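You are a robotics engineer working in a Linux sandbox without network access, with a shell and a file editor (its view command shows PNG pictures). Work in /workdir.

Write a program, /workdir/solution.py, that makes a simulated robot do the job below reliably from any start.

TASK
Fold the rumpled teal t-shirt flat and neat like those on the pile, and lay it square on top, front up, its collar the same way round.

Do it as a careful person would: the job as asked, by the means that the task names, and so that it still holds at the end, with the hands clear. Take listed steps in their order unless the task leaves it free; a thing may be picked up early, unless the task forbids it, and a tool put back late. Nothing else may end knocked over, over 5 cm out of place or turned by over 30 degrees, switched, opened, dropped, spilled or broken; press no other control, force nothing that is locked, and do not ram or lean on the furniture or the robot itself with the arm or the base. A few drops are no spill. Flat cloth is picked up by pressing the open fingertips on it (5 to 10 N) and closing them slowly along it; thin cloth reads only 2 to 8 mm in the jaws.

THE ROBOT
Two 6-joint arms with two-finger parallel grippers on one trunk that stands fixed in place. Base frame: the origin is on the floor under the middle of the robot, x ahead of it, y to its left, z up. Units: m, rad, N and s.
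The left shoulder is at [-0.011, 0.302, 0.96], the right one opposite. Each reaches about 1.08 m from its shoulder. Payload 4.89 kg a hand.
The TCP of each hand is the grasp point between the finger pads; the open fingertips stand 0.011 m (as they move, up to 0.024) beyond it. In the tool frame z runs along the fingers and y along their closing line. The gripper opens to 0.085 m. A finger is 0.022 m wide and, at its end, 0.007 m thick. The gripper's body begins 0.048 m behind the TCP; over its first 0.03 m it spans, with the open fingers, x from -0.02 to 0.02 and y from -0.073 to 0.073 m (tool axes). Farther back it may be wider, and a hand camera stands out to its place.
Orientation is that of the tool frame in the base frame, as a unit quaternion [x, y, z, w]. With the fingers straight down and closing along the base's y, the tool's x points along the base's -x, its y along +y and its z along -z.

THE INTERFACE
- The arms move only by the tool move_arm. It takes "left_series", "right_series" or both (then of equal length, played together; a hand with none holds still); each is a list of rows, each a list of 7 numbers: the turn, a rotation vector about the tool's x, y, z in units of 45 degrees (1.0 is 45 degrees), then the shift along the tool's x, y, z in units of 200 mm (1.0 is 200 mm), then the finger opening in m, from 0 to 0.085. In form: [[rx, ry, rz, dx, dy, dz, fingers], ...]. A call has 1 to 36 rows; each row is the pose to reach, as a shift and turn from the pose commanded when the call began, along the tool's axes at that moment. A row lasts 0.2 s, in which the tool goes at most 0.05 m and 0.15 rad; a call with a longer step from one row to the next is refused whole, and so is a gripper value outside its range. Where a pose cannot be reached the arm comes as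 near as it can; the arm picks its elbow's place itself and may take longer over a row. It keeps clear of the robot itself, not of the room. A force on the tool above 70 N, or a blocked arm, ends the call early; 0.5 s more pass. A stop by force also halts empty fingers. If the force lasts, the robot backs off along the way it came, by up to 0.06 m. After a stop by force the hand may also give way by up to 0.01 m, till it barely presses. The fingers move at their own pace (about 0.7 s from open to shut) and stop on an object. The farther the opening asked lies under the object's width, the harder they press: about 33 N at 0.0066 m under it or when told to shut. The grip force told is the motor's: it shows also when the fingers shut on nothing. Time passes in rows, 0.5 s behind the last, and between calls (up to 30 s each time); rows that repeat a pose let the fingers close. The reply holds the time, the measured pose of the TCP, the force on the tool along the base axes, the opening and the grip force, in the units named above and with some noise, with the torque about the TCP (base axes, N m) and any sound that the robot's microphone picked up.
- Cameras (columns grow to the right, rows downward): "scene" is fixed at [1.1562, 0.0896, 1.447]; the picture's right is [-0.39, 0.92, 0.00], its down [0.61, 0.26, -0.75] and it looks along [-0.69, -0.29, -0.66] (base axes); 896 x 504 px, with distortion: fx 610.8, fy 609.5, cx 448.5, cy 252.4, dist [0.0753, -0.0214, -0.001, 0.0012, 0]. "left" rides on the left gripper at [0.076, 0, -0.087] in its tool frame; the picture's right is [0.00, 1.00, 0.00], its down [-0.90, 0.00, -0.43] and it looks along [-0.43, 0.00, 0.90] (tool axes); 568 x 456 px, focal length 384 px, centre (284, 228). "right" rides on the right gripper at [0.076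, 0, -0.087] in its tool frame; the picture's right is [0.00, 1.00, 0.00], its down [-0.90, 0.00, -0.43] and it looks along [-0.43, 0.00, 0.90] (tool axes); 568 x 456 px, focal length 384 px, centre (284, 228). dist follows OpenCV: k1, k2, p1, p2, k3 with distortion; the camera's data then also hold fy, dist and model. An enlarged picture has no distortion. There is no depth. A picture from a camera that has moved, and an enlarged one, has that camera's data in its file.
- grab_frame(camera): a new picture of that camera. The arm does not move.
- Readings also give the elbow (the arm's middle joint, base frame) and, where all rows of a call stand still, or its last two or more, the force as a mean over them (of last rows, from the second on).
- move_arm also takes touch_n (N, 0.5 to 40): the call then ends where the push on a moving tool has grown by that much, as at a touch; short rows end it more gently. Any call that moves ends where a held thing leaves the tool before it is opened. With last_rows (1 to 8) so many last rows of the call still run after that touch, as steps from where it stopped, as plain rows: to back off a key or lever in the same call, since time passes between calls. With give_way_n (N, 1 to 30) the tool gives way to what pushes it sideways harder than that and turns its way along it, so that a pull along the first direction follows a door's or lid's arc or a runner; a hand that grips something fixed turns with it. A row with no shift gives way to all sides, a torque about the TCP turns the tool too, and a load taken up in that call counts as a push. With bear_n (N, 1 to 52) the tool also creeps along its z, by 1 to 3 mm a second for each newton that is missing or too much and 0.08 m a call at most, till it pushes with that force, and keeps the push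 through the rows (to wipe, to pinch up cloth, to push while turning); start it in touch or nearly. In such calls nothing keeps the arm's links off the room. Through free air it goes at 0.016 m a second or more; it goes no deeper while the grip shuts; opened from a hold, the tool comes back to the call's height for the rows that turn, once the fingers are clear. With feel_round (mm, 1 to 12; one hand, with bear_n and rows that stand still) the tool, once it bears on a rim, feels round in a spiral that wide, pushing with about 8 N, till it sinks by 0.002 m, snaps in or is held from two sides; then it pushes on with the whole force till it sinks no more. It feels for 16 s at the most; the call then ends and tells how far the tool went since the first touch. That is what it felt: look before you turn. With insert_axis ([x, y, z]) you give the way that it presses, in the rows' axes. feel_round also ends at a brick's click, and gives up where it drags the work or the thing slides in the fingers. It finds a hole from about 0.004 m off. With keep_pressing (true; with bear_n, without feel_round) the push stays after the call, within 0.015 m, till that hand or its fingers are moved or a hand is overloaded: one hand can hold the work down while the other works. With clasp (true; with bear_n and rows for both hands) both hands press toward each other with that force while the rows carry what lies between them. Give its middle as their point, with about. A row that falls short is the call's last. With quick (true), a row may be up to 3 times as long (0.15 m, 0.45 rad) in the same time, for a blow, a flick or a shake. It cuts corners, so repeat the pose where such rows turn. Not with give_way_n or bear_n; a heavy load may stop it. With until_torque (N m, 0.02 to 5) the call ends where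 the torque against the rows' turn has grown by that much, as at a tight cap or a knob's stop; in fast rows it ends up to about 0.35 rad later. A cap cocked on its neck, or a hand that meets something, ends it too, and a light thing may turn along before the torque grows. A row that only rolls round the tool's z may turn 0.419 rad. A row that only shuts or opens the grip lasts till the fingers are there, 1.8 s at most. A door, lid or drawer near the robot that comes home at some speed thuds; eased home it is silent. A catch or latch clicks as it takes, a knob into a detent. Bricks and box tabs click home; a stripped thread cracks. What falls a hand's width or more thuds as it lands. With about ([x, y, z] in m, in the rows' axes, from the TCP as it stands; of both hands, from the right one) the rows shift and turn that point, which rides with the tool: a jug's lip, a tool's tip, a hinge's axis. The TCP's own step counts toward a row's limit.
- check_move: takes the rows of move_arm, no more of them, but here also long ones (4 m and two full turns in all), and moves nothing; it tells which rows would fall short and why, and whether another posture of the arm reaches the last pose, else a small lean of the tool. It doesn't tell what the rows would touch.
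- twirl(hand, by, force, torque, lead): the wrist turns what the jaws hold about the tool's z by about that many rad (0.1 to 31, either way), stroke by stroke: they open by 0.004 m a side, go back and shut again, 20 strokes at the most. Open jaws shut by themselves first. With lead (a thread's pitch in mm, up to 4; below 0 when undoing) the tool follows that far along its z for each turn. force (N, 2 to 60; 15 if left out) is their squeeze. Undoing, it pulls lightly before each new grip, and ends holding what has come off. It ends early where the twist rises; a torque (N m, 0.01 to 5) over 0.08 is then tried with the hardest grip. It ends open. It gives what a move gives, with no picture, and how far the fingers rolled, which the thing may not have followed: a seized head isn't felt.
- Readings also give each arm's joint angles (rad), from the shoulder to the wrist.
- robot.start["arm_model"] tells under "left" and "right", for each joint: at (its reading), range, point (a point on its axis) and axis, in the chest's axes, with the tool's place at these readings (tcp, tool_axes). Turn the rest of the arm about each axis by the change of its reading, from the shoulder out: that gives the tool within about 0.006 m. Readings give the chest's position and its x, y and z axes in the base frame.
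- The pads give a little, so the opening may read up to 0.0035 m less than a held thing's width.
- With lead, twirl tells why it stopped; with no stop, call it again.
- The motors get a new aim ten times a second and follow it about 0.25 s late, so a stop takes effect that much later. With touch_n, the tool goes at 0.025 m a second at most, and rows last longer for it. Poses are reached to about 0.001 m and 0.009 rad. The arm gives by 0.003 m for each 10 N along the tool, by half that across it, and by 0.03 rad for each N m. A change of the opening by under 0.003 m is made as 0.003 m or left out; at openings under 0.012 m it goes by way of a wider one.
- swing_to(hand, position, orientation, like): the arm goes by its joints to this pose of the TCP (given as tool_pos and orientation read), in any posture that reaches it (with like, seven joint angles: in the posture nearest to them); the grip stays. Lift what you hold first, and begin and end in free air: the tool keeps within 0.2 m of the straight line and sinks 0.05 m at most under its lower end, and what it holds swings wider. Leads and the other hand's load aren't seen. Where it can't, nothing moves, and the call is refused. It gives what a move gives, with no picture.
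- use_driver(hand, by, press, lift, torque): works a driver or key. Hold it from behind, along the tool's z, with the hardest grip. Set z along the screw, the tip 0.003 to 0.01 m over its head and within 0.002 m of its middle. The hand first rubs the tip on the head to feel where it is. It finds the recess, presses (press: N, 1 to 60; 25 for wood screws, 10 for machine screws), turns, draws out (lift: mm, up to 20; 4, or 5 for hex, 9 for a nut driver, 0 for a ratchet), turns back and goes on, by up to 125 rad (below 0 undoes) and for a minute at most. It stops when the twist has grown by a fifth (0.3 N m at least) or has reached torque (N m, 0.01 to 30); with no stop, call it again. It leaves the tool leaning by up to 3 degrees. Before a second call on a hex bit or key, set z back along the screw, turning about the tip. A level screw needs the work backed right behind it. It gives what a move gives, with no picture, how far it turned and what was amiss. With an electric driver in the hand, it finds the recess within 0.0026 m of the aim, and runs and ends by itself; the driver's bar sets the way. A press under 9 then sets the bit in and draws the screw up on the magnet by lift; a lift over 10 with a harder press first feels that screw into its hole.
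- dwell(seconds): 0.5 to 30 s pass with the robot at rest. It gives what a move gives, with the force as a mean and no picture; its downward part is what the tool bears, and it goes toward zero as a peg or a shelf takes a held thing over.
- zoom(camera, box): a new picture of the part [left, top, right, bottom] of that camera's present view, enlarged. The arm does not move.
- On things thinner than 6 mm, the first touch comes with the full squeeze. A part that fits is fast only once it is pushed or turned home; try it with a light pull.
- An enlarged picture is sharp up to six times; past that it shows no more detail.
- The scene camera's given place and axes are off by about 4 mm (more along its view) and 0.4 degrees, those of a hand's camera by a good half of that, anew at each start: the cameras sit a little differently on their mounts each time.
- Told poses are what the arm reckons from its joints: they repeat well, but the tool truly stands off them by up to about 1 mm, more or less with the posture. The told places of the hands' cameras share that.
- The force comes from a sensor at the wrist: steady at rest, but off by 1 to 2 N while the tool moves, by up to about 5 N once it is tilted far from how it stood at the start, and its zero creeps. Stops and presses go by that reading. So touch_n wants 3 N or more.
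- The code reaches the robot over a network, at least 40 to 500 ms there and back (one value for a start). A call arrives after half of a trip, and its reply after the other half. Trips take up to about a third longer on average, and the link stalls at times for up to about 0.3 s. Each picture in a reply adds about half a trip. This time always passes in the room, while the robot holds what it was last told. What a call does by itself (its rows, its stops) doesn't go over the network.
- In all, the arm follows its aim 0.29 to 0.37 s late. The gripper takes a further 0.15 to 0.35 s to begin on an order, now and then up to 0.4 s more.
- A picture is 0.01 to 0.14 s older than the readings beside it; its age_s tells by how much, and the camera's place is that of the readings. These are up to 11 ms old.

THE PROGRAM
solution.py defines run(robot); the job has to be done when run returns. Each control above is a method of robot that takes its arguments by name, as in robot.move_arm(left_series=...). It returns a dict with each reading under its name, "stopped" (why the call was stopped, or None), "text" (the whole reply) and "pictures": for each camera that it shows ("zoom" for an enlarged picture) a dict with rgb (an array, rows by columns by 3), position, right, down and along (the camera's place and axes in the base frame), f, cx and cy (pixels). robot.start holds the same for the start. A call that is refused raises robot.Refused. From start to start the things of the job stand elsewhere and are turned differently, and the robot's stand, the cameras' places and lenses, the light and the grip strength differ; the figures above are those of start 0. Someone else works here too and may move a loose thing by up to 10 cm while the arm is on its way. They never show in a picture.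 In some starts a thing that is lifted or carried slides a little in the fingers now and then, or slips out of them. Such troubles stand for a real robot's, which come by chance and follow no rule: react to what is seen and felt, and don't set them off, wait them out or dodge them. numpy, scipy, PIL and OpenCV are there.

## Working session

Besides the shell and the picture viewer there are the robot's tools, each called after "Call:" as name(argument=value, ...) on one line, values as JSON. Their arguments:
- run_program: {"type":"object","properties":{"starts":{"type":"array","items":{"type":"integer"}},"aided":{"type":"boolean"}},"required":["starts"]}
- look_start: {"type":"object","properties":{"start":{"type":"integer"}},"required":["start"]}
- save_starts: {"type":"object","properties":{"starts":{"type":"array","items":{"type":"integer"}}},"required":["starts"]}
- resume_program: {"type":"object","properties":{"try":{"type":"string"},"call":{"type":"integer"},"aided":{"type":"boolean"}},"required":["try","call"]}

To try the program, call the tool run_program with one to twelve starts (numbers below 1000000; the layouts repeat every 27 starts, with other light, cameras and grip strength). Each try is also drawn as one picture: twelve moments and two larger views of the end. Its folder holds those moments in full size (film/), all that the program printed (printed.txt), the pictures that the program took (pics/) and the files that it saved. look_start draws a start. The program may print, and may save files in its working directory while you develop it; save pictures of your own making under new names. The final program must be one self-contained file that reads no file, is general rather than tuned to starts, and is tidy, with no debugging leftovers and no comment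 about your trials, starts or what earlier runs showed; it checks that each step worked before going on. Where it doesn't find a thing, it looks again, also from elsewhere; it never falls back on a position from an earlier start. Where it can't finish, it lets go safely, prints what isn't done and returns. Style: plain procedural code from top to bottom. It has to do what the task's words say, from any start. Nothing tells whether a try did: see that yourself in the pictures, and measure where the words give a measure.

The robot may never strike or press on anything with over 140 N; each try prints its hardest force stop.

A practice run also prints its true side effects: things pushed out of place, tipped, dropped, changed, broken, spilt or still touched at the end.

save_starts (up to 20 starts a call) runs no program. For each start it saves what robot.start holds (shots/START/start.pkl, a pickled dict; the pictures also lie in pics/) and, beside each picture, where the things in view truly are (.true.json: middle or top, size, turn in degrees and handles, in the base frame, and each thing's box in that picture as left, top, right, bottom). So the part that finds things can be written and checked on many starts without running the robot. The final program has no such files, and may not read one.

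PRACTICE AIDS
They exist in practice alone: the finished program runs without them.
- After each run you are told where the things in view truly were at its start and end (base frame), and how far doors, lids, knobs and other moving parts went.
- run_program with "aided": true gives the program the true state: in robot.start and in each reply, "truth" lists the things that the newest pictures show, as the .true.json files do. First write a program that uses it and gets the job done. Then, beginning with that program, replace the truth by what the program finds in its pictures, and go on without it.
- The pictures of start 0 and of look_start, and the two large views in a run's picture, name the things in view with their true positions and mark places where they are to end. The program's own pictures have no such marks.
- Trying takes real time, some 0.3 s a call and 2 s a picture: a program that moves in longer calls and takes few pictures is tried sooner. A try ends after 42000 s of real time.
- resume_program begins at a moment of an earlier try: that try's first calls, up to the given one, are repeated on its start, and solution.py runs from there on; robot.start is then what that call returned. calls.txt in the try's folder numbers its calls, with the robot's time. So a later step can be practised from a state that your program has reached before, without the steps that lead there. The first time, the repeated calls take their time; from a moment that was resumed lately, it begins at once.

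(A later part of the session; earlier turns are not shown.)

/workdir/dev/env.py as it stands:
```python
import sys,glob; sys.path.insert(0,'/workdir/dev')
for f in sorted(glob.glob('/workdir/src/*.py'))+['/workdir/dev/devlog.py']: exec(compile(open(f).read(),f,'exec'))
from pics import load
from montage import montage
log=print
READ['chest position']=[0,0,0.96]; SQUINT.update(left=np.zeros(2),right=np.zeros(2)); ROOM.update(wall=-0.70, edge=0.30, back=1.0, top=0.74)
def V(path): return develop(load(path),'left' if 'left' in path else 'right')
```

View /workdir/view/a.png

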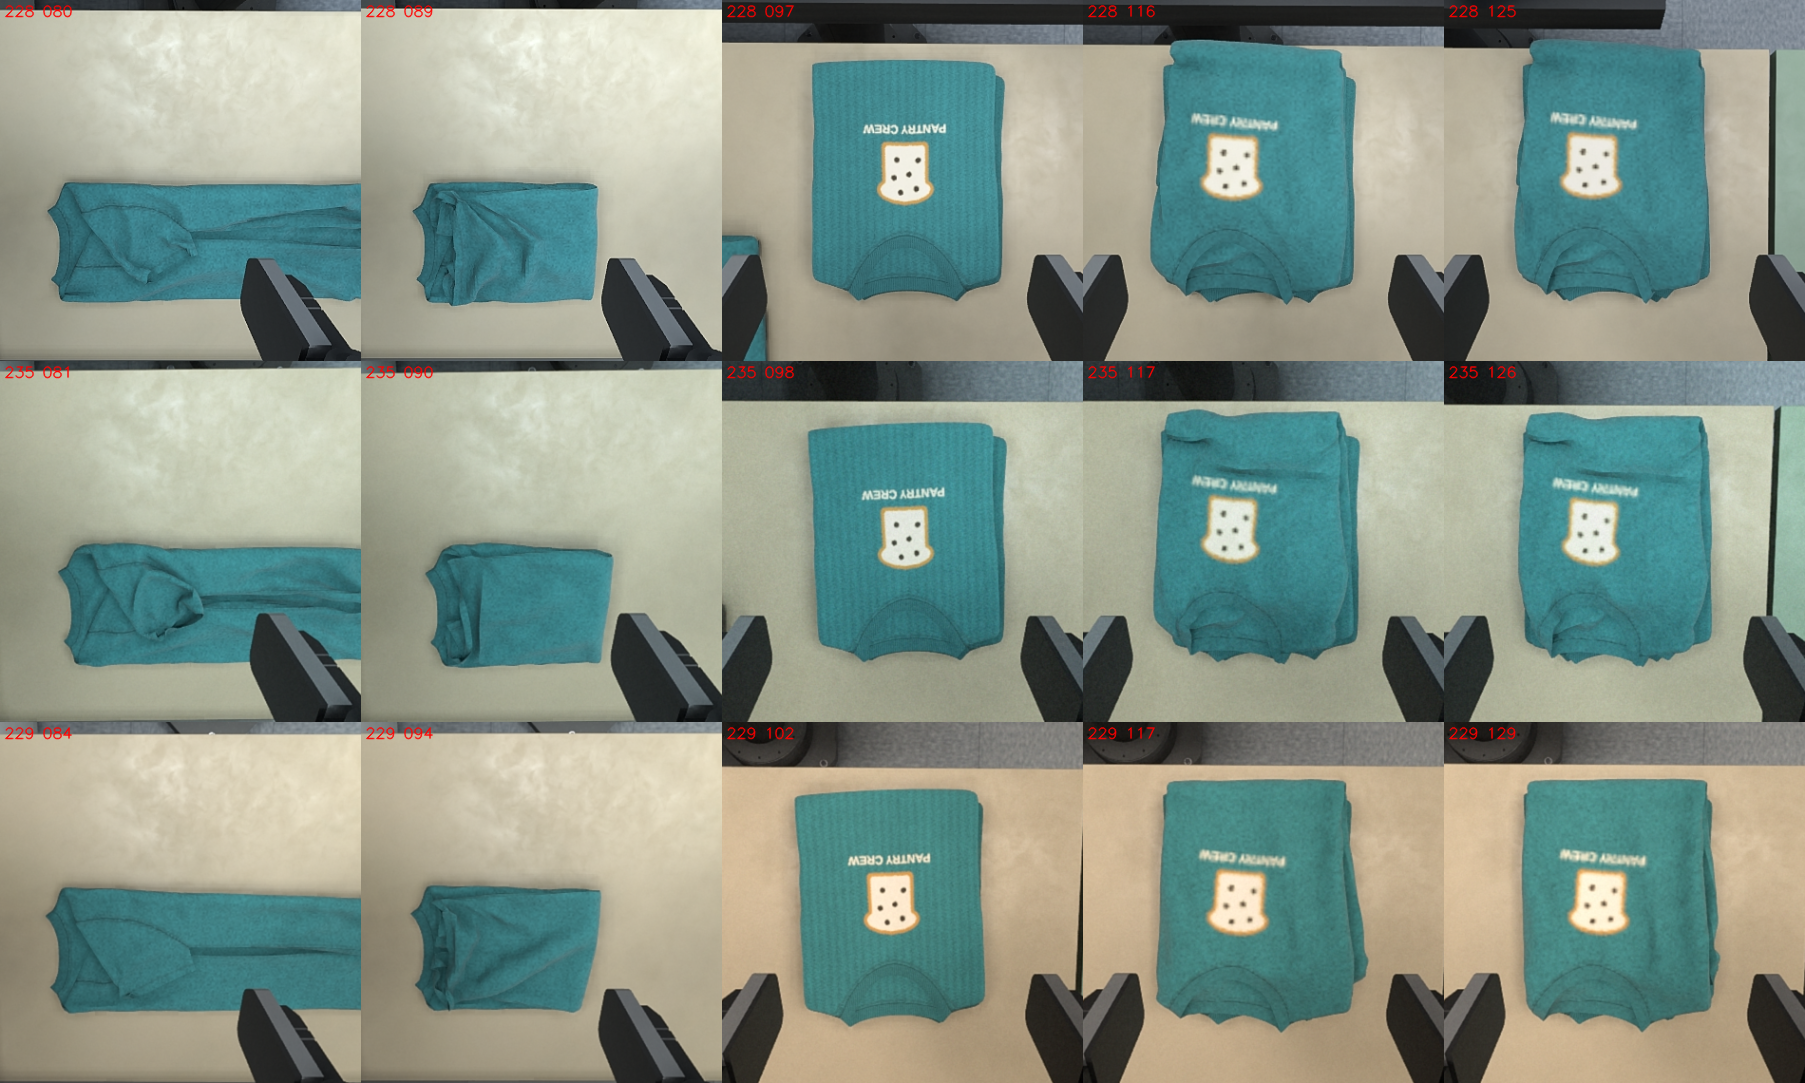

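```bash
cd /workdir && cmp solution.py dev/final_055.py && echo same && wc -l solution.py && grep -nE "truth|open\(|imwrite|pickle|np\.save|np\.load" solution.py; ls; ls dev; cat dev/meas.py
```

```text
same
1189 solution.py
945:def reopen(robot, shirt):
1145:            elif turn_over(robot, shirt) or folds >= 2 and reopen(robot, shirt):
__pycache__
dev
pics
runs
shots
solution.py
src
start0
view
all.py
base.py
build.sh
centre.py
cmp.py
crease.py
devlog.py
e.py
ed.py
env.py
exp.py
fake.py
fb.py
fin.py
final.sh
final_053.py
final_055.py
firsts.py
grid.py
grips.py
last.py
length.py
lg
looks.py
maps.py
mapset.py
meas.py
mk.sh
mkset.py
montage.py
neck.py
pics.py
res
run_survey.py
set.pkl
set.py
show.py
sides.py
stereo.py
story.py
sum
t1.py
t2.py
t3.py
t4.py
t5.py
tails.py
tops.py
x.py
xb
xbag.py
xhead.py
xlib.py
# measures the stack in the last top view of each try against the pile in the first one (no dev log needed)
exec(open('/workdir/dev/env.py').read())
def log(*a): pass
ims=[];lab=[]
for d in sorted(glob.glob(f'/workdir/runs/{sys.argv[1]}_*')):
    SQUINT['left']=np.zeros(2)
    L=[f for f in sorted(glob.glob(d+'/pics/*left.png')) if load(f)['along'][1]>-0.5 and abs(load(f)['position'][2]-1.32)<0.012 and abs(load(f)['right'][1])>0.9]
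    def P(f,z):
        v=V(f); return min([p for p in patches([v],z) if p['area']>0.04],key=lambda p:abs(p['middle'][1]-v['eye'][1])),v
    p0,_=P(L[0],0.775); p,v=P(L[-1],0.785)
    fr,size,_=oblong(p0,0); fr1,s1,fill=oblong(p,0)
    Q=local(fr,p['outline'])
    PILE.update(facing=fr[1],print=local(fr,middle_of(p0['print'])))
    print(d.split('/')[-1],'pile',size.round(3),'stack',s1.round(3),'turn %.0f'%np.degrees(fr1[1]-fr[1]),'edges out (near far right left) mm',np.rint(1000*np.array([-Q[:,0].min()-size[0]/2,Q[:,0].max()-size[0]/2,-Q[:,1].min()-size[1]/2,Q[:,1].max()-size[1]/2])).astype(int),'collar %.3f'%collar_offset(p))
    g=np.stack(np.meshgrid(np.arange(0.2,-0.2,-0.001),np.arange(0.22,-0.22,-0.001)),-1)[...,::-1]
    W=np.concatenate([place(fr,g.reshape(-1,2)),np.full((g.size//2,1),0.785)],1)-v['eye']; u=W@v['matrix'].T; u=(u[:,:2]/u[:,2:]).reshape(g.shape).astype(np.float32)
    im=cv2.remap(cv2.imread(L[-1]),u[...,0],u[...,1],cv2.INTER_CUBIC)
    q=local(fr,p0['outline']); im[np.rint((0.22-q[:,0])*1000).astype(int),np.rint((0.2-q[:,1])*1000).astype(int)]=(0,0,255)
    ims.append(im); lab.append(d.split('/')[-1])
montage(ims,4,'/workdir/view/b.png',1,lab)
```

Call:
run_program(starts=[240,241,242,243,244,245,246,247,248,249,250,251])

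```text
start 240: the program ran to its end; ended at 213 s after 106 calls; force stops 0; side effects: none; picture: runs/056_start240/film.png
truly, at the start (base frame, m): rumpled teal t-shirt middle [0.378, -0.287, 0.783], its own corners (two of the hem, then the upper outer ends) [[0.251, -0.322, 0.745], [0.398, -0.268, 0.747], [0.325, -0.423, 0.742], [0.281, -0.253, 0.741]], the middle of its top edge [0.52, -0.278, 0.746], 14% lying open
truly, at the end (base frame, m): rumpled teal t-shirt middle [0.405, 0.489, 0.791], its own corners (two of the hem, then the upper outer ends) [[0.548, 0.567, 0.79], [0.542, 0.422, 0.791], [0.526, 0.521, 0.794], [0.467, 0.444, 0.788]], the middle of its top edge [0.586, 0.492, 0.781], 28% lying open; folded teal t-shirt middle [0.419, 0.484, 0.769], turned -89.0 degrees
The shirt lies folded on the pile.

start 241: the program ran to its end; ended at 192 s after 102 calls; force stops 0; side effects: none; picture: runs/056_start241/film.png
truly, at the start (base frame, m): rumpled teal t-shirt middle [0.542, -0.314, 0.783], its own corners (two of the hem, then the upper outer ends) [[0.42, -0.364, 0.745], [0.559, -0.293, 0.747], [0.504, -0.456, 0.742], [0.442, -0.292, 0.741]], the middle of its top edge [0.682, -0.289, 0.746], 14% lying open
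truly, at the end (base frame, m): rumpled teal t-shirt middle [0.499, 0.437, 0.792], its own corners (two of the hem, then the upper outer ends) [[0.65, 0.553, 0.792], [0.631, 0.357, 0.797], [0.608, 0.471, 0.792], [0.589, 0.395, 0.796]], the middle of its top edge [0.681, 0.432, 0.781], 28% lying open; folded teal t-shirt middle [0.513, 0.436, 0.769], turned -89.0 degrees; folded teal t-shirt middle [0.531, 0.441, 0.749], turned -91.0 degrees
The shirt lies folded on the pile.

start 242: the program ran to its end; ended at 192 s after 94 calls; force stops 0; side effects: none; picture: runs/056_start242/film.png
truly, at the start (base frame, m): rumpled teal t-shirt middle [0.474, -0.334, 0.783], its own corners (two of the hem, then the upper outer ends) [[0.345, -0.303, 0.745], [0.5, -0.327, 0.747], [0.36, -0.427, 0.742], [0.406, -0.257, 0.741]], the middle of its top edge [0.602, -0.395, 0.746], 14% lying open
truly, at the end (base frame, m): rumpled teal t-shirt middle [0.495, 0.437, 0.792], its own corners (two of the hem, then the upper outer ends) [[0.636, 0.535, 0.792], [0.635, 0.37, 0.784], [0.596, 0.457, 0.797], [0.581, 0.402, 0.785]], the middle of its top edge [0.676, 0.444, 0.781], 28% lying open; folded teal t-shirt middle [0.513, 0.436, 0.769], turned -89.0 degrees; folded teal t-shirt middle [0.531, 0.441, 0.749], turned -91.0 degrees
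The shirt lies folded on the pile.

start 243: the program ran to its end; ended at 197 s after 100 calls; force stops 0; side effects: none; picture: runs/056_start243/film.png
truly, at the start (base frame, m): rumpled teal t-shirt middle [0.845, -0.212, 0.783], its own corners (two of the hem, then the upper outer ends) [[0.723, -0.163, 0.745], [0.872, -0.209, 0.747], [0.72, -0.288, 0.742], [0.789, -0.126, 0.741]], the middle of its top edge [0.964, -0.291, 0.746], 14% lying open
truly, at the end (base frame, m): rumpled teal t-shirt middle [0.804, 0.488, 0.792], its own corners (two of the hem, then the upper outer ends) [[0.954, 0.571, 0.784], [0.958, 0.394, 0.79], [0.895, 0.533, 0.797], [0.877, 0.469, 0.784]], the middle of its top edge [0.977, 0.478, 0.781], 27% lying open
The shirt lies folded on the pile.

start 244: the program ran to its end; ended at 208 s after 103 calls; force stops 0; side effects: none; picture: runs/056_start244/film.png
truly, at the start (base frame, m): rumpled teal t-shirt middle [0.752, -0.239, 0.783], its own corners (two of the hem, then the upper outer ends) [[0.622, -0.264, 0.745], [0.773, -0.222, 0.747], [0.688, -0.371, 0.742], [0.658, -0.197, 0.741]], the middle of its top edge [0.894, -0.241, 0.746], 14% lying open
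truly, at the end (base frame, m): rumpled teal t-shirt middle [0.805, 0.481, 0.792], its own corners (two of the hem, then the upper outer ends) [[0.96, 0.561, 0.784], [0.943, 0.382, 0.785], [0.908, 0.515, 0.792], [0.888, 0.472, 0.784]], the middle of its top edge [0.976, 0.483, 0.781], 27% lying open
The shirt lies folded on the pile.

start 245: the program ran to its end; ended at 204 s after 103 calls; force stops 0; side effects: none; picture: runs/056_start245/film.png
truly, at the start (base frame, m): rumpled teal t-shirt middle [0.654, -0.162, 0.783], its own corners (two of the hem, then the upper outer ends) [[0.523, -0.179, 0.745], [0.676, -0.146, 0.747], [0.582, -0.289, 0.742], [0.563, -0.115, 0.741]], the middle of its top edge [0.796, -0.173, 0.746], 14% lying open
truly, at the end (base frame, m): rumpled teal t-shirt middle [0.66, 0.481, 0.793], its own corners (two of the hem, then the upper outer ends) [[0.803, 0.572, 0.785], [0.8, 0.374, 0.788], [0.764, 0.507, 0.793], [0.738, 0.452, 0.791]], the middle of its top edge [0.83, 0.499, 0.781], 28% lying open; folded teal t-shirt middle [0.671, 0.485, 0.769], turned -89.0 degrees; folded teal t-shirt middle [0.687, 0.483, 0.749], turned -91.0 degrees
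The shirt lies folded on the pile.

start 246: the program ran to its end; ended at 211 s after 112 calls; force stops 0; side effects: none; picture: runs/056_start246/film.png
truly, at the start (base frame, m): rumpled teal t-shirt middle [0.518, -0.379, 0.783], its own corners (two of the hem, then the upper outer ends) [[0.389, -0.349, 0.745], [0.544, -0.372, 0.747], [0.405, -0.473, 0.742], [0.449, -0.303, 0.741]], the middle of its top edge [0.647, -0.439, 0.746], 14% lying open
truly, at the end (base frame, m): rumpled teal t-shirt middle [0.501, 0.393, 0.792], its own corners (two of the hem, then the upper outer ends) [[0.634, 0.479, 0.784], [0.653, 0.329, 0.788], [0.603, 0.429, 0.795], [0.582, 0.364, 0.799]], the middle of its top edge [0.674, 0.394, 0.781], 28% lying open; folded teal t-shirt middle [0.523, 0.385, 0.769], turned -88.0 degrees; folded teal t-shirt middle [0.54, 0.386, 0.749], turned -91.0 degrees; red foil praline middle [0.451, 0.788, 0.757], turned 90.0 degrees
The shirt lies folded on the pile.

start 247: the program ran to its end; ended at 784 s after 378 calls; force stops 0; side effects: none; picture: runs/056_start247/film.png
truly, at the start (base frame, m): rumpled teal t-shirt middle [0.655, -0.273, 0.783], its own corners (two of the hem, then the upper outer ends) [[0.524, -0.256, 0.745], [0.681, -0.263, 0.747], [0.553, -0.378, 0.742], [0.579, -0.204, 0.741]], the middle of its top edge [0.79, -0.32, 0.746], 14% lying open
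truly, at the end (base frame, m): rumpled teal t-shirt middle [0.62, 0.485, 0.792], its own corners (two of the hem, then the upper outer ends) [[0.744, 0.597, 0.781], [0.762, 0.419, 0.781], [0.723, 0.507, 0.795], [0.718, 0.482, 0.784]], the middle of its top edge [0.801, 0.473, 0.781], 29% lying open; folded teal t-shirt middle [0.625, 0.489, 0.769], turned -87.0 degrees
Folding it again: the collar is not in the middle
Folding it again: the collar is not in the middle
The shirt lies folded on the pile.

start 248: the program ran to its end; ended at 515 s after 258 calls; force stops 0; side effects: none; picture: runs/056_start248/film.png
truly, at the start (base frame, m): rumpled teal t-shirt middle [0.82, -0.2, 0.783], its own corners (two of the hem, then the upper outer ends) [[0.688, -0.202, 0.745], [0.843, -0.187, 0.747], [0.733, -0.318, 0.742], [0.735, -0.142, 0.741]], the middle of its top edge [0.959, -0.228, 0.746], 14% lying open
truly, at the end (base frame, m): rumpled teal t-shirt middle [0.811, 0.487, 0.792], its own corners (two of the hem, then the upper outer ends) [[0.957, 0.582, 0.79], [0.976, 0.419, 0.781], [0.92, 0.532, 0.797], [0.87, 0.434, 0.788]], the middle of its top edge [0.979, 0.491, 0.781], 27% lying open
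Folding it again: the shirt stands out over the pile
The shirt lies folded on the pile.

start 249: the program ran to its end; ended at 211 s after 112 calls; force stops 0; side effects: none; picture: runs/056_start249/film.png
truly, at the start (base frame, m): rumpled teal t-shirt middle [0.776, -0.24, 0.783], its own corners (two of the hem, then the upper outer ends) [[0.644, -0.253, 0.745], [0.798, -0.225, 0.747], [0.699, -0.365, 0.742], [0.686, -0.19, 0.741]], the middle of its top edge [0.917, -0.256, 0.746], 14% lying open
truly, at the end (base frame, m): rumpled teal t-shirt middle [0.754, 0.436, 0.792], its own corners (two of the hem, then the upper outer ends) [[0.903, 0.524, 0.79], [0.91, 0.354, 0.784], [0.855, 0.477, 0.802], [0.853, 0.405, 0.786]], the middle of its top edge [0.923, 0.442, 0.781], 27% lying open; folded teal t-shirt middle [0.769, 0.435, 0.769], turned -89.0 degrees
The shirt lies folded on the pile.

start 250: the program ran to its end; ended at 688 s after 331 calls; force stops 0; side effects: none; picture: runs/056_start250/film.png
truly, at the start (base frame, m): rumpled teal t-shirt middle [0.403, -0.271, 0.783], its own corners (two of the hem, then the upper outer ends) [[0.284, -0.215, 0.745], [0.43, -0.27, 0.747], [0.273, -0.34, 0.742], [0.352, -0.183, 0.741]], the middle of its top edge [0.516, -0.357, 0.746], 14% lying open
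truly, at the end (base frame, m): rumpled teal t-shirt middle [0.401, 0.483, 0.792], its own corners (two of the hem, then the upper outer ends) [[0.555, 0.559, 0.782], [0.533, 0.43, 0.79], [0.506, 0.53, 0.79], [0.474, 0.424, 0.789]], the middle of its top edge [0.581, 0.486, 0.781], 27% lying open; folded teal t-shirt middle [0.419, 0.484, 0.769], turned -89.0 degrees; folded teal t-shirt middle [0.436, 0.476, 0.749], turned -92.0 degrees
The shirt lies folded on the pile.

start 251: the program ran to its end; ended at 234 s after 113 calls; force stops 0; side effects: none; picture: runs/056_start251/film.png
truly, at the start (base frame, m): rumpled teal t-shirt middle [0.813, -0.177, 0.783], its own corners (two of the hem, then the upper outer ends) [[0.684, -0.149, 0.745], [0.839, -0.169, 0.747], [0.702, -0.273, 0.742], [0.744, -0.102, 0.741]], the middle of its top edge [0.943, -0.235, 0.746], 14% lying open
truly, at the end (base frame, m): rumpled teal t-shirt middle [0.803, 0.487, 0.792], its own corners (two of the hem, then the upper outer ends) [[0.946, 0.576, 0.788], [0.944, 0.4, 0.789], [0.908, 0.52, 0.795], [0.899, 0.502, 0.785]], the middle of its top edge [0.982, 0.485, 0.781], 28% lying open
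The shirt lies folded on the pile.
```

```bash
cd /workdir && python3 dev/meas.py 056; for s in 247 248 250; do echo == $s; cat runs/056_start$s/printed.txt; done
```

```text
056_start240 pile [0.354 0.279] stack [0.374 0.294] turn 1 edges out (near far right left) mm [ 3 15  8  5] collar -0.004
056_start241 pile [0.354 0.276] stack [0.372 0.292] turn -1 edges out (near far right left) mm [9 9 5 9] collar -0.006
056_start242 pile [0.352 0.277] stack [0.372 0.288] turn -0 edges out (near far right left) mm [11  7  1  7] collar -0.000
056_start243 pile [0.349 0.276] stack [0.359 0.287] turn -2 edges out (near far right left) mm [-2 12  1  7] collar -0.017
056_start244 pile [0.352 0.279] stack [0.362 0.296] turn -1 edges out (near far right left) mm [-1 11 14  1] collar 0.000
056_start245 pile [0.353 0.277] stack [0.364 0.296] turn 2 edges out (near far right left) mm [ 3 13 11  8] collar 0.004
056_start246 pile [0.354 0.278] stack [0.367 0.294] turn 2 edges out (near far right left) mm [ 8  7  1 13] collar -0.009
056_start247 pile [0.352 0.276] stack [0.377 0.293] turn 0 edges out (near far right left) mm [-5 28  6  9] collar -0.026
056_start248 pile [0.352 0.279] stack [0.358 0.296] turn 1 edges out (near far right left) mm [-4 11  5 10] collar -0.010
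056_start249 pile [0.353 0.279] stack [0.361 0.298] turn 1 edges out (near far right left) mm [3 3 8 9] collar -0.004
056_start250 pile [0.355 0.279] stack [0.373 0.288] turn -0 edges out (near far right left) mm [6 9 6 1] collar -0.008
056_start251 pile [0.356 0.28 ] stack [0.376 0.294] turn -1 edges out (near far right left) mm [ 7 12  9  3] collar -0.003
== 247
Folding it again: the collar is not in the middle
Folding it again: the collar is not in the middle
The shirt lies folded on the pile.
== 248
Folding it again: the shirt stands out over the pile
The shirt lies folded on the pile.
== 250
The shirt lies folded on the pile.
```

View /workdir/view/b.png

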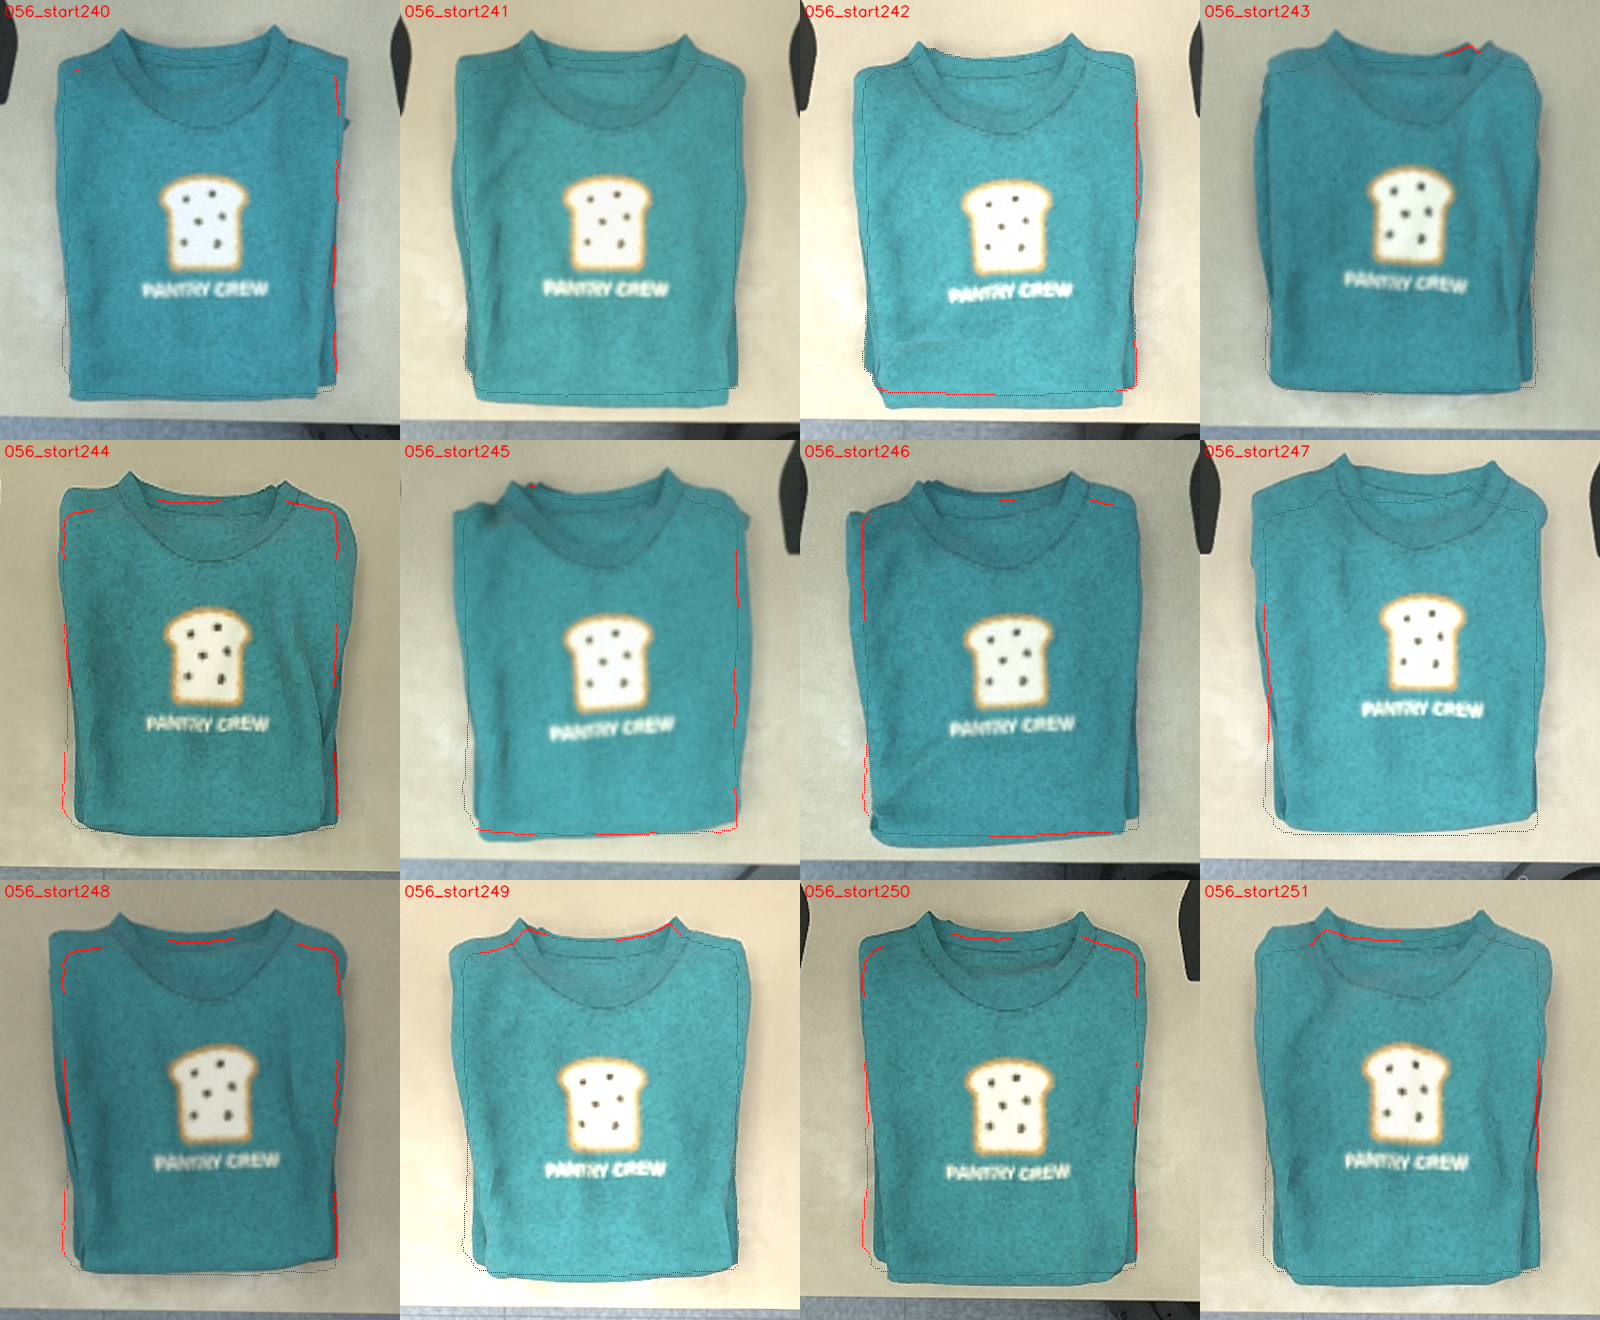

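View /workdir/runs/056_start247/film.png

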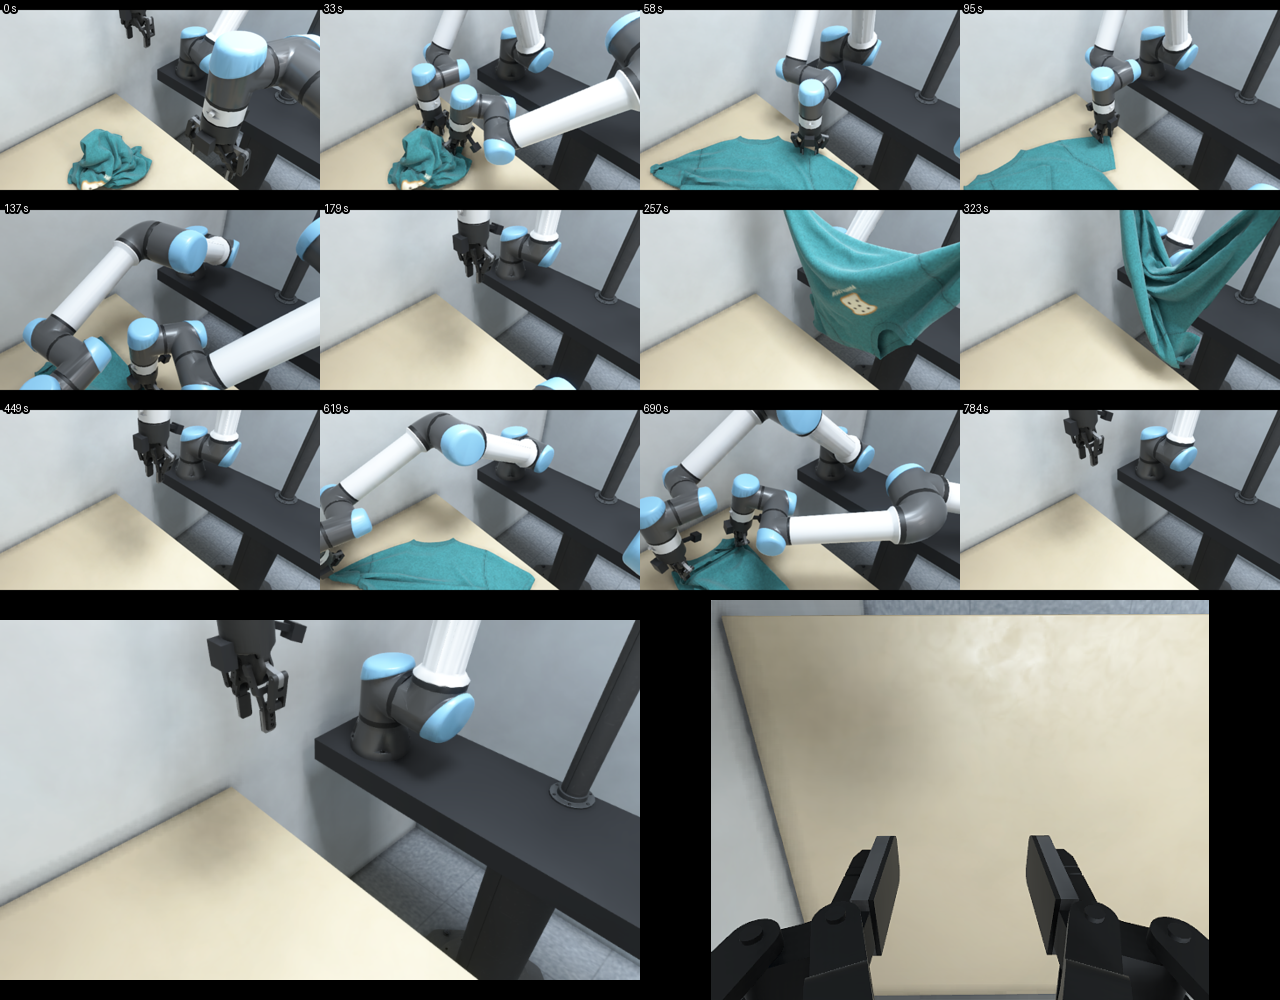

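View /workdir/runs/056_start250/film.png

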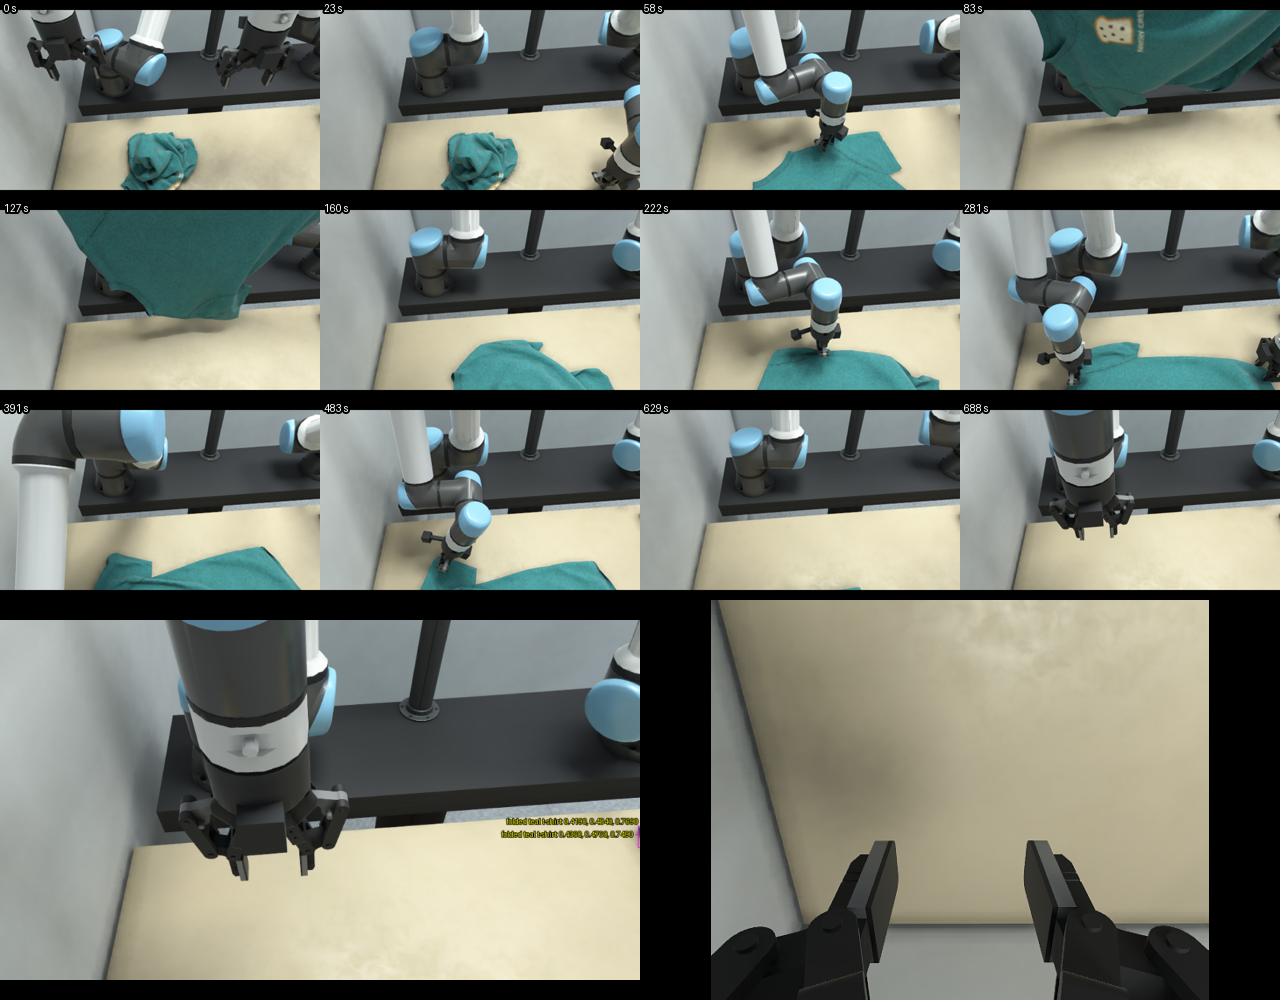

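Call:
save_starts(starts=[247])

```text
shots/247: start.pkl, pics/000_scene.true.json, pics/000_right.true.json, pics/000_left.true.json
```

```bash
cd /workdir && for d in runs/*; do s=${d##*start}; if [[ $s =~ ^[0-9]+$ ]] && (( s % 27 == 4 )); then echo $d; fi; done; ls runs/056_start247; ls runs/056_start247/pics | tail -12; tail -30 runs/056_start247/calls.txt | cut -c1-160; sed -n 960,1189p solution.py
```

```text
runs/005_start4
runs/017_start4
runs/025_start4
runs/026_start4
runs/027_start4
runs/033_start4
runs/034_start4
runs/035_start4
runs/039_start31
runs/040_start85
runs/041_start85
runs/042_start139
runs/043_start139
runs/044_start139
runs/053_start193
runs/056_start247
calls.txt
film
film.png
pics
printed.txt
solution.py
394_left.json
394_left.png
407_left.json
407_left.png
413_left.json
413_left.png
417_left.json
417_left.png
422_left.json
422_left.png
426_left.json
426_left.png
349 726.6 s move_arm
350 727.8 s move_arm
351 730.1 s move_arm
352 734.8 s move_arm
353 737.4 s move_arm
354 740.4 s move_arm
355 742.6 s move_arm
356 742.8 s grab_frame
357 745.1 s move_arm
358 747.9 s move_arm
359 750.7 s move_arm
360 753.6 s move_arm
361 755.8 s move_arm
362 756.0 s grab_frame
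363 758.3 s move_arm
364 761.1 s move_arm
365 763.3 s move_arm
366 763.4 s grab_frame
367 765.9 s move_arm
368 768.7 s move_arm
369 770.9 s move_arm
370 771.1 s grab_frame
371 773.6 s move_arm
372 776.5 s move_arm
373 778.7 s move_arm
374 778.8 s grab_frame
375 780.3 s move_arm
376 781.3 s move_arm
377 782.8 s move_arm
378 784.2 s move_arm
    near, far = (edge_line(shirt, (middle, angle), stations, side) for side in (1, -1))
    width = norm(near[0] - far[0])
    if abs(size[0] - HEM_CORNER[0]) > 0.05 or abs(width - strip_width() - 0.005) > 0.022 or size[1] > width + 0.05:
        return False
    axis = (near[0] + far[0]) / 2, (near[1] + far[1]) / 2
    spots = {}
    for hand, side in SIDE.items():
        rim = edge_point(shirt, place(axis, (size[0] / 2 - 0.05, 0)), axis[1] + side * QUARTER)
        hem = edge_point(shirt, place((rim, axis[1]), (-0.05, -0.02 * side)), axis[1])
        spots[hand] = hem - 0.016 * heading(axis[1]), axis[1] - QUARTER
    pinch(robot, shirt, spots, least=0.003)
    collar_end = local(axis, shirt['outline'])[:, 0].min()
    length = (PILE['size'][0] + size[0] / 2) / 2 + 0.02 * max(middle[0] - 0.5, 0)
    swing_over(robot, (place(axis, (collar_end + length + 0.023, 0)), axis[1] - QUARTER), 0.022, 0.04)
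    return True


# ---------------------------------------------------------------- stacking

def across(spot, height, angle, half, tilt=0.0):
    """Both hands, turned by angle, at half to either side of a spot: the right one lies toward angle."""
    return {hand: (above(spot - side * half * heading(angle), height), angle, tilt * heading(angle + QUARTER)) for hand, side in SIDE.items()}


def way_onto_pile(middle, half):
    """Waypoints that set the hanging packet's collar down at the pile's far edge and lay the rest toward the near one."""
    length = PILE['size'][0]
    way = [(length + 0.012, length + 0.03, 0), (length + 0.015, length - 0.02, 0), (0.52 * length, 0.57 * length, 0.2),
           (0.065, 0.08, 0.4), (0.022, 0.022, 0.5), (-0.015, 0.028, 0.5)]
    return [across(middle + (along - length / 2) * heading(PILE['facing']), PILE['height'] + height, PILE['facing'] - QUARTER, half, tilt)
            for along, height, tilt in way]


def shift_needed(half, most):
    """How far to the right the pile had best be for both hands to lay the packet on it without strain."""
    shifts, costs = np.arange(0, max(most, 0) + 0.01, 0.04), []
    for shift in shifts:
        now, worst = stance(), 0
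        for waypoint in way_onto_pile(PILE['middle'] + (shift - 0.04) * heading(PILE['facing'] - QUARTER), half):
            now, fault = choose_leans(waypoint, now)
            worst = max(worst, fault)
        backward = max(-0.2 - lean @ heading(PILE['facing']) for _, _, lean in now.values())
        costs.append(30 * worst + 2 * max(backward, 0) + shift)
    return shifts[np.argmin(costs)]


def stack(robot, shirt):
    """Lift the packet by the corners of its fold and lay it on the pile; that turns it front up."""
    (middle, angle), size, filled = oblong(shirt, QUARTER)
    if abs(size - [PILE['size'][0], strip_width() + 0.02]).max() > 0.035 or filled < 0.76:
        return False
    corners = {}
    for hand, side in SIDE.items():
        rim = edge_point(shirt, place((middle, angle), (size[0] / 2 - 0.035, 0)), angle + side * QUARTER)
        corners[hand] = edge_point(shirt, place((rim, angle), (-0.05, -0.018 * side)), angle) - 0.012 * heading(angle)
    half, fold = norm(corners['left'] - corners['right']) / 2 + 0.001, (corners['left'] + corners['right']) / 2
    measure_pile(robot)
    shift = shift_needed(half, PILE['side'] - shirt['outline'][:, 1].max() - 0.075)
    if shift > 0:
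        push_pile(robot, -shift - 0.01, 0.05)
        measure_pile(robot)
    pinch(robot, shirt, {hand: (spot, angle - QUARTER) for hand, spot in corners.items()}, opening=0.05, least=0.005)
    way = way_onto_pile(PILE['middle'] + 0.003 * heading(PILE['facing'] - QUARTER), half)
    high = size[0] + PILE['height'] + 0.05
    lift = [across(fold - back * heading(angle), height, angle - QUARTER, half) for back, height in ((0.012, 0.08), (0.12, 0.26), (0.17, 0.38))]
    start, end = fold - 0.17 * heading(angle), (way[0]['left'][0] + way[0]['right'][0])[:2] / 2
    turn = [across(start + k * (end - start), high, angle - QUARTER + k * (PILE['facing'] - angle), half) for k in (0.2, 0.4, 0.6, 0.8)]
    carry(robot, *lift, *turn, way[0], settle=2)
    check_hold(SIDE)
    carry(robot, *way[1:-1])
    set_fingers(robot, SIDE, 0.035)
    upright = {hand: norm(lean - way[-1][hand][2]) for hand, (_, _, lean) in stance().items()}
    carry(robot, *[{hand: (tip + 0.022 * upright[hand] * UP, yaw, lean) for hand, (tip, yaw, lean) in aims.items()} for aims in way[-2:]])
    carry(robot, raise_hands(SIDE, 0.16), {'left': (above(fingertip('left'), 0.3), 0), 'right': (above([0.5, -0.2], 0.35), 0)}, pace=FAST)
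    return True


def pat_down(robot):
    """Press out the rucks that the fingers left along the fold."""
    GRIP['left'] = 0.06
    for aside in 0, -0.085, 0.085:
        spot = place((PILE['middle'], PILE['facing']), (0.06 - PILE['size'][0] / 2, aside))
        skim(robot, *[{'left': (above(spot, PILE['height'] + rise), PILE['facing'] - QUARTER)} for rise in (0.08, 0.03, 0.007, 0.007, 0.007, 0.08)])


def overhang(patch, side):
    """How far a patch stands out over one side of the pile at the most, and where along it."""
    along, aside = local((PILE['middle'], PILE['facing']), patch['outline']).T
    out = side * aside - PILE['size'][1] / 2
    return out.max(), along[out > out.max() - 0.004].mean()


def tuck_in(robot, side, along):
    """Nudge what stands out over one side of the pile back in, with the fingers just over the pile."""
    def at(out, rise):
        spot = place((PILE['middle'], PILE['facing']), (along, side * (PILE['size'][1] / 2 + out)))
        return {'left': (above(spot, PILE['height'] + rise), PILE['facing'] + side * QUARTER, 0.3 * heading(PILE['facing'] - side * QUARTER))}

    GRIP['left'] = 0.045
    carry(robot, at(0.06, 0.1), at(0.06, 0.01), pace=FAST)
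    skim(robot, at(0.052, -0.01), at(0.024, -0.006), at(0.018, 0.007), at(0.01, 0.007), at(-0.012, 0.007), at(-0.012, 0.007),
         at(0.01, 0.009), at(0.03, 0.02), at(0.04, 0.09))


def square_up(robot):
    """Tuck in the sides of the stacked shirt. Returns the patch that it then makes."""
    for rounds_left in range(3, -1, -1):
        patch = look_at_pile(robot, PILE['height'] + 0.01)
        bulges = [(side, overhang(patch, side)[1]) for side in (1, -1) if overhang(patch, side)[0] > 0.008]
        if not bulges or not rounds_left:
            return patch
        for side, along in bulges:
            tuck_in(robot, side, along)


def collar_offset(patch):
    """How far to the left of the stack's middle the collar lies, going by the place and the turn of the print under it."""
    frame = oblong(patch, PILE['facing'])[0]
    turned = np.radians(cv2.minAreaRect(cell_xy(np.argwhere(patch['print'])).astype(np.float32))[2])
    return local(frame, middle_of(patch['print']))[1] - PILE['print'][1] + 0.15 * wrap(turned - frame[1], QUARTER)


def flaw(patch):
    """What is wrong with the stacked shirt, or None."""
    frame = PILE['middle'], PILE['facing']
    points = local(frame, patch['outline'])
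    if not shows_print(patch) or norm(local(frame, middle_of(patch['print'])) - PILE['print']) > 0.035:
        return 'the shirt does not lie like those under it'
    if (abs(points) - PILE['size'] / 2 > [0.022, 0.015]).any() or (np.ptp(points, axis=0) - PILE['size'] > [0.025, 0.02]).any():
        return 'the shirt stands out over the pile'
    if abs(collar_offset(patch)) > 0.025:
        return 'the collar is not in the middle'
    if (local(frame, patch['creases'])[:, 0] < 0.06).sum() * CELL ** 2 > 0.0006:
        return 'the shirt is creased'
    return None


def take_off(robot):
    """Lift the shirt off the pile and set it down on the table."""
    patch = look_at_pile(robot, PILE['height'] + 0.01)
    pinch(robot, patch, {'left': (patch['middle'], 0)}, opening=0.05, level=PILE['height'] + 0.006)
    carry(robot, raise_hands(['left'], 0.3), {'left': (above([min(PILE['middle'][0], 0.7), PILE['middle'][1]], 0.65), 0)})
    check_hold(['left'])
    let_go(robot)


# ---------------------------------------------------------------- the job

def let_go(robot):
    """Lower whatever is still held onto the table, open the hands and take them clear."""
    held = [hand for hand in SIDE if holding(hand)]
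    height = max([fingertip(hand)[2] - ROOM['top'] for hand in held], default=0)
    if height > 0.14:
        x, y = max(ROOM['edge'] + 0.2, 0.52), (ROOM['wall'] + PILE['side']) / 2
        play(robot, plan([raise_hands(SIDE, 0.2), abreast(x - 0.05, y, 0.3, min(height + 0.05, 0.6)), abreast(x + 0.08, y, 0.3, 0.3),
                          abreast(x + 0.12, y, 0.3, 0.09)]), BRISK)
    set_fingers(robot, SIDE, 0.05)
    for _ in range(3):
        if not play(robot, plan([raise_hands(SIDE, 0.25)]), BRISK):
            return
        for hand, (tip, yaw, lean) in stance().items():
            play(robot, [{hand: (tip + np.r_[0.05 * heading(bearing(tip - fingertip(OTHER[hand]))), 0.03], yaw, lean)}])


def fold_and_stack(robot, folds):
    """Look at the shirt, which has had this many folds, and do the step that it is ready for, until it has been laid on the pile."""
    flips, mishaps, untouched = 0, 0, folds == 0
    for _ in range(40):
        try:
            return_pile(robot)
            shirt = look_at_shirt(robot, (0.004, 0.005, 0.008, 0.011)[folds])
            if not shirt and folds < 3:
                raise Trouble('the shirt is not on the table')
            if not shirt:
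                take_off(robot)
                folds = flips = 0
            elif mishaps >= 2:
                folds = flips = 0
                open_by_sleeve(robot, shirt)
            elif folds >= 3 and stack(robot, shirt):
                return
            elif folds >= 2 and fold_in_half(robot, shirt):
                folds = 3
            elif folds >= 1 and fold_near_side(robot, shirt):
                folds = 2
            elif turn_over(robot, shirt) or folds >= 2 and reopen(robot, shirt):
                folds = 1
            elif flips < 3 and open_by_side(robot, shirt, 0.669 if flips or folds else 0.56):
                folds, flips = 0, flips + 1
            else:
                folds = flips = 0
                if not (open_by_hem(robot, shirt) or untouched and open_heap(robot, shirt)):
                    open_by_sleeve(robot, shirt)
            mishaps, untouched = 0, False
        except (Trouble, robot.Refused) as trouble:
            print('Trying again:', trouble)
            mishaps += 1
            if mishaps > 5:
                raise
            let_go(robot)
    raise Trouble('the shirt would not lie flat and folded')


def run(robot):
    READ.update(robot.start)
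    AIMED.update({hand: pose(hand) for hand in SIDE})
    GRIP.update(dict.fromkeys(SIDE, WIDE))
    PILE.clear()
    fault = None
    try:
        survey(robot)
        for _ in range(3):
            if fault:
                print('Folding it again:', fault)
            fold_and_stack(robot, 3 if fault else 0)
            pat_down(robot)
            fault = flaw(square_up(robot))
            return_pile(robot)
            if not fault or READ['clock'] > PATIENCE:
                break
    except (Trouble, robot.Refused) as trouble:
        fault = f'the shirt is not folded on the pile: {trouble}'
    try:
        let_go(robot)
        return_pile(robot)
        for hand in SIDE:
            park(robot, hand)
    except (Trouble, robot.Refused) as trouble:
        print('Not tidied up:', trouble)
    print(f'Not done: {fault}.' if fault else 'The shirt lies folded on the pile.')
```

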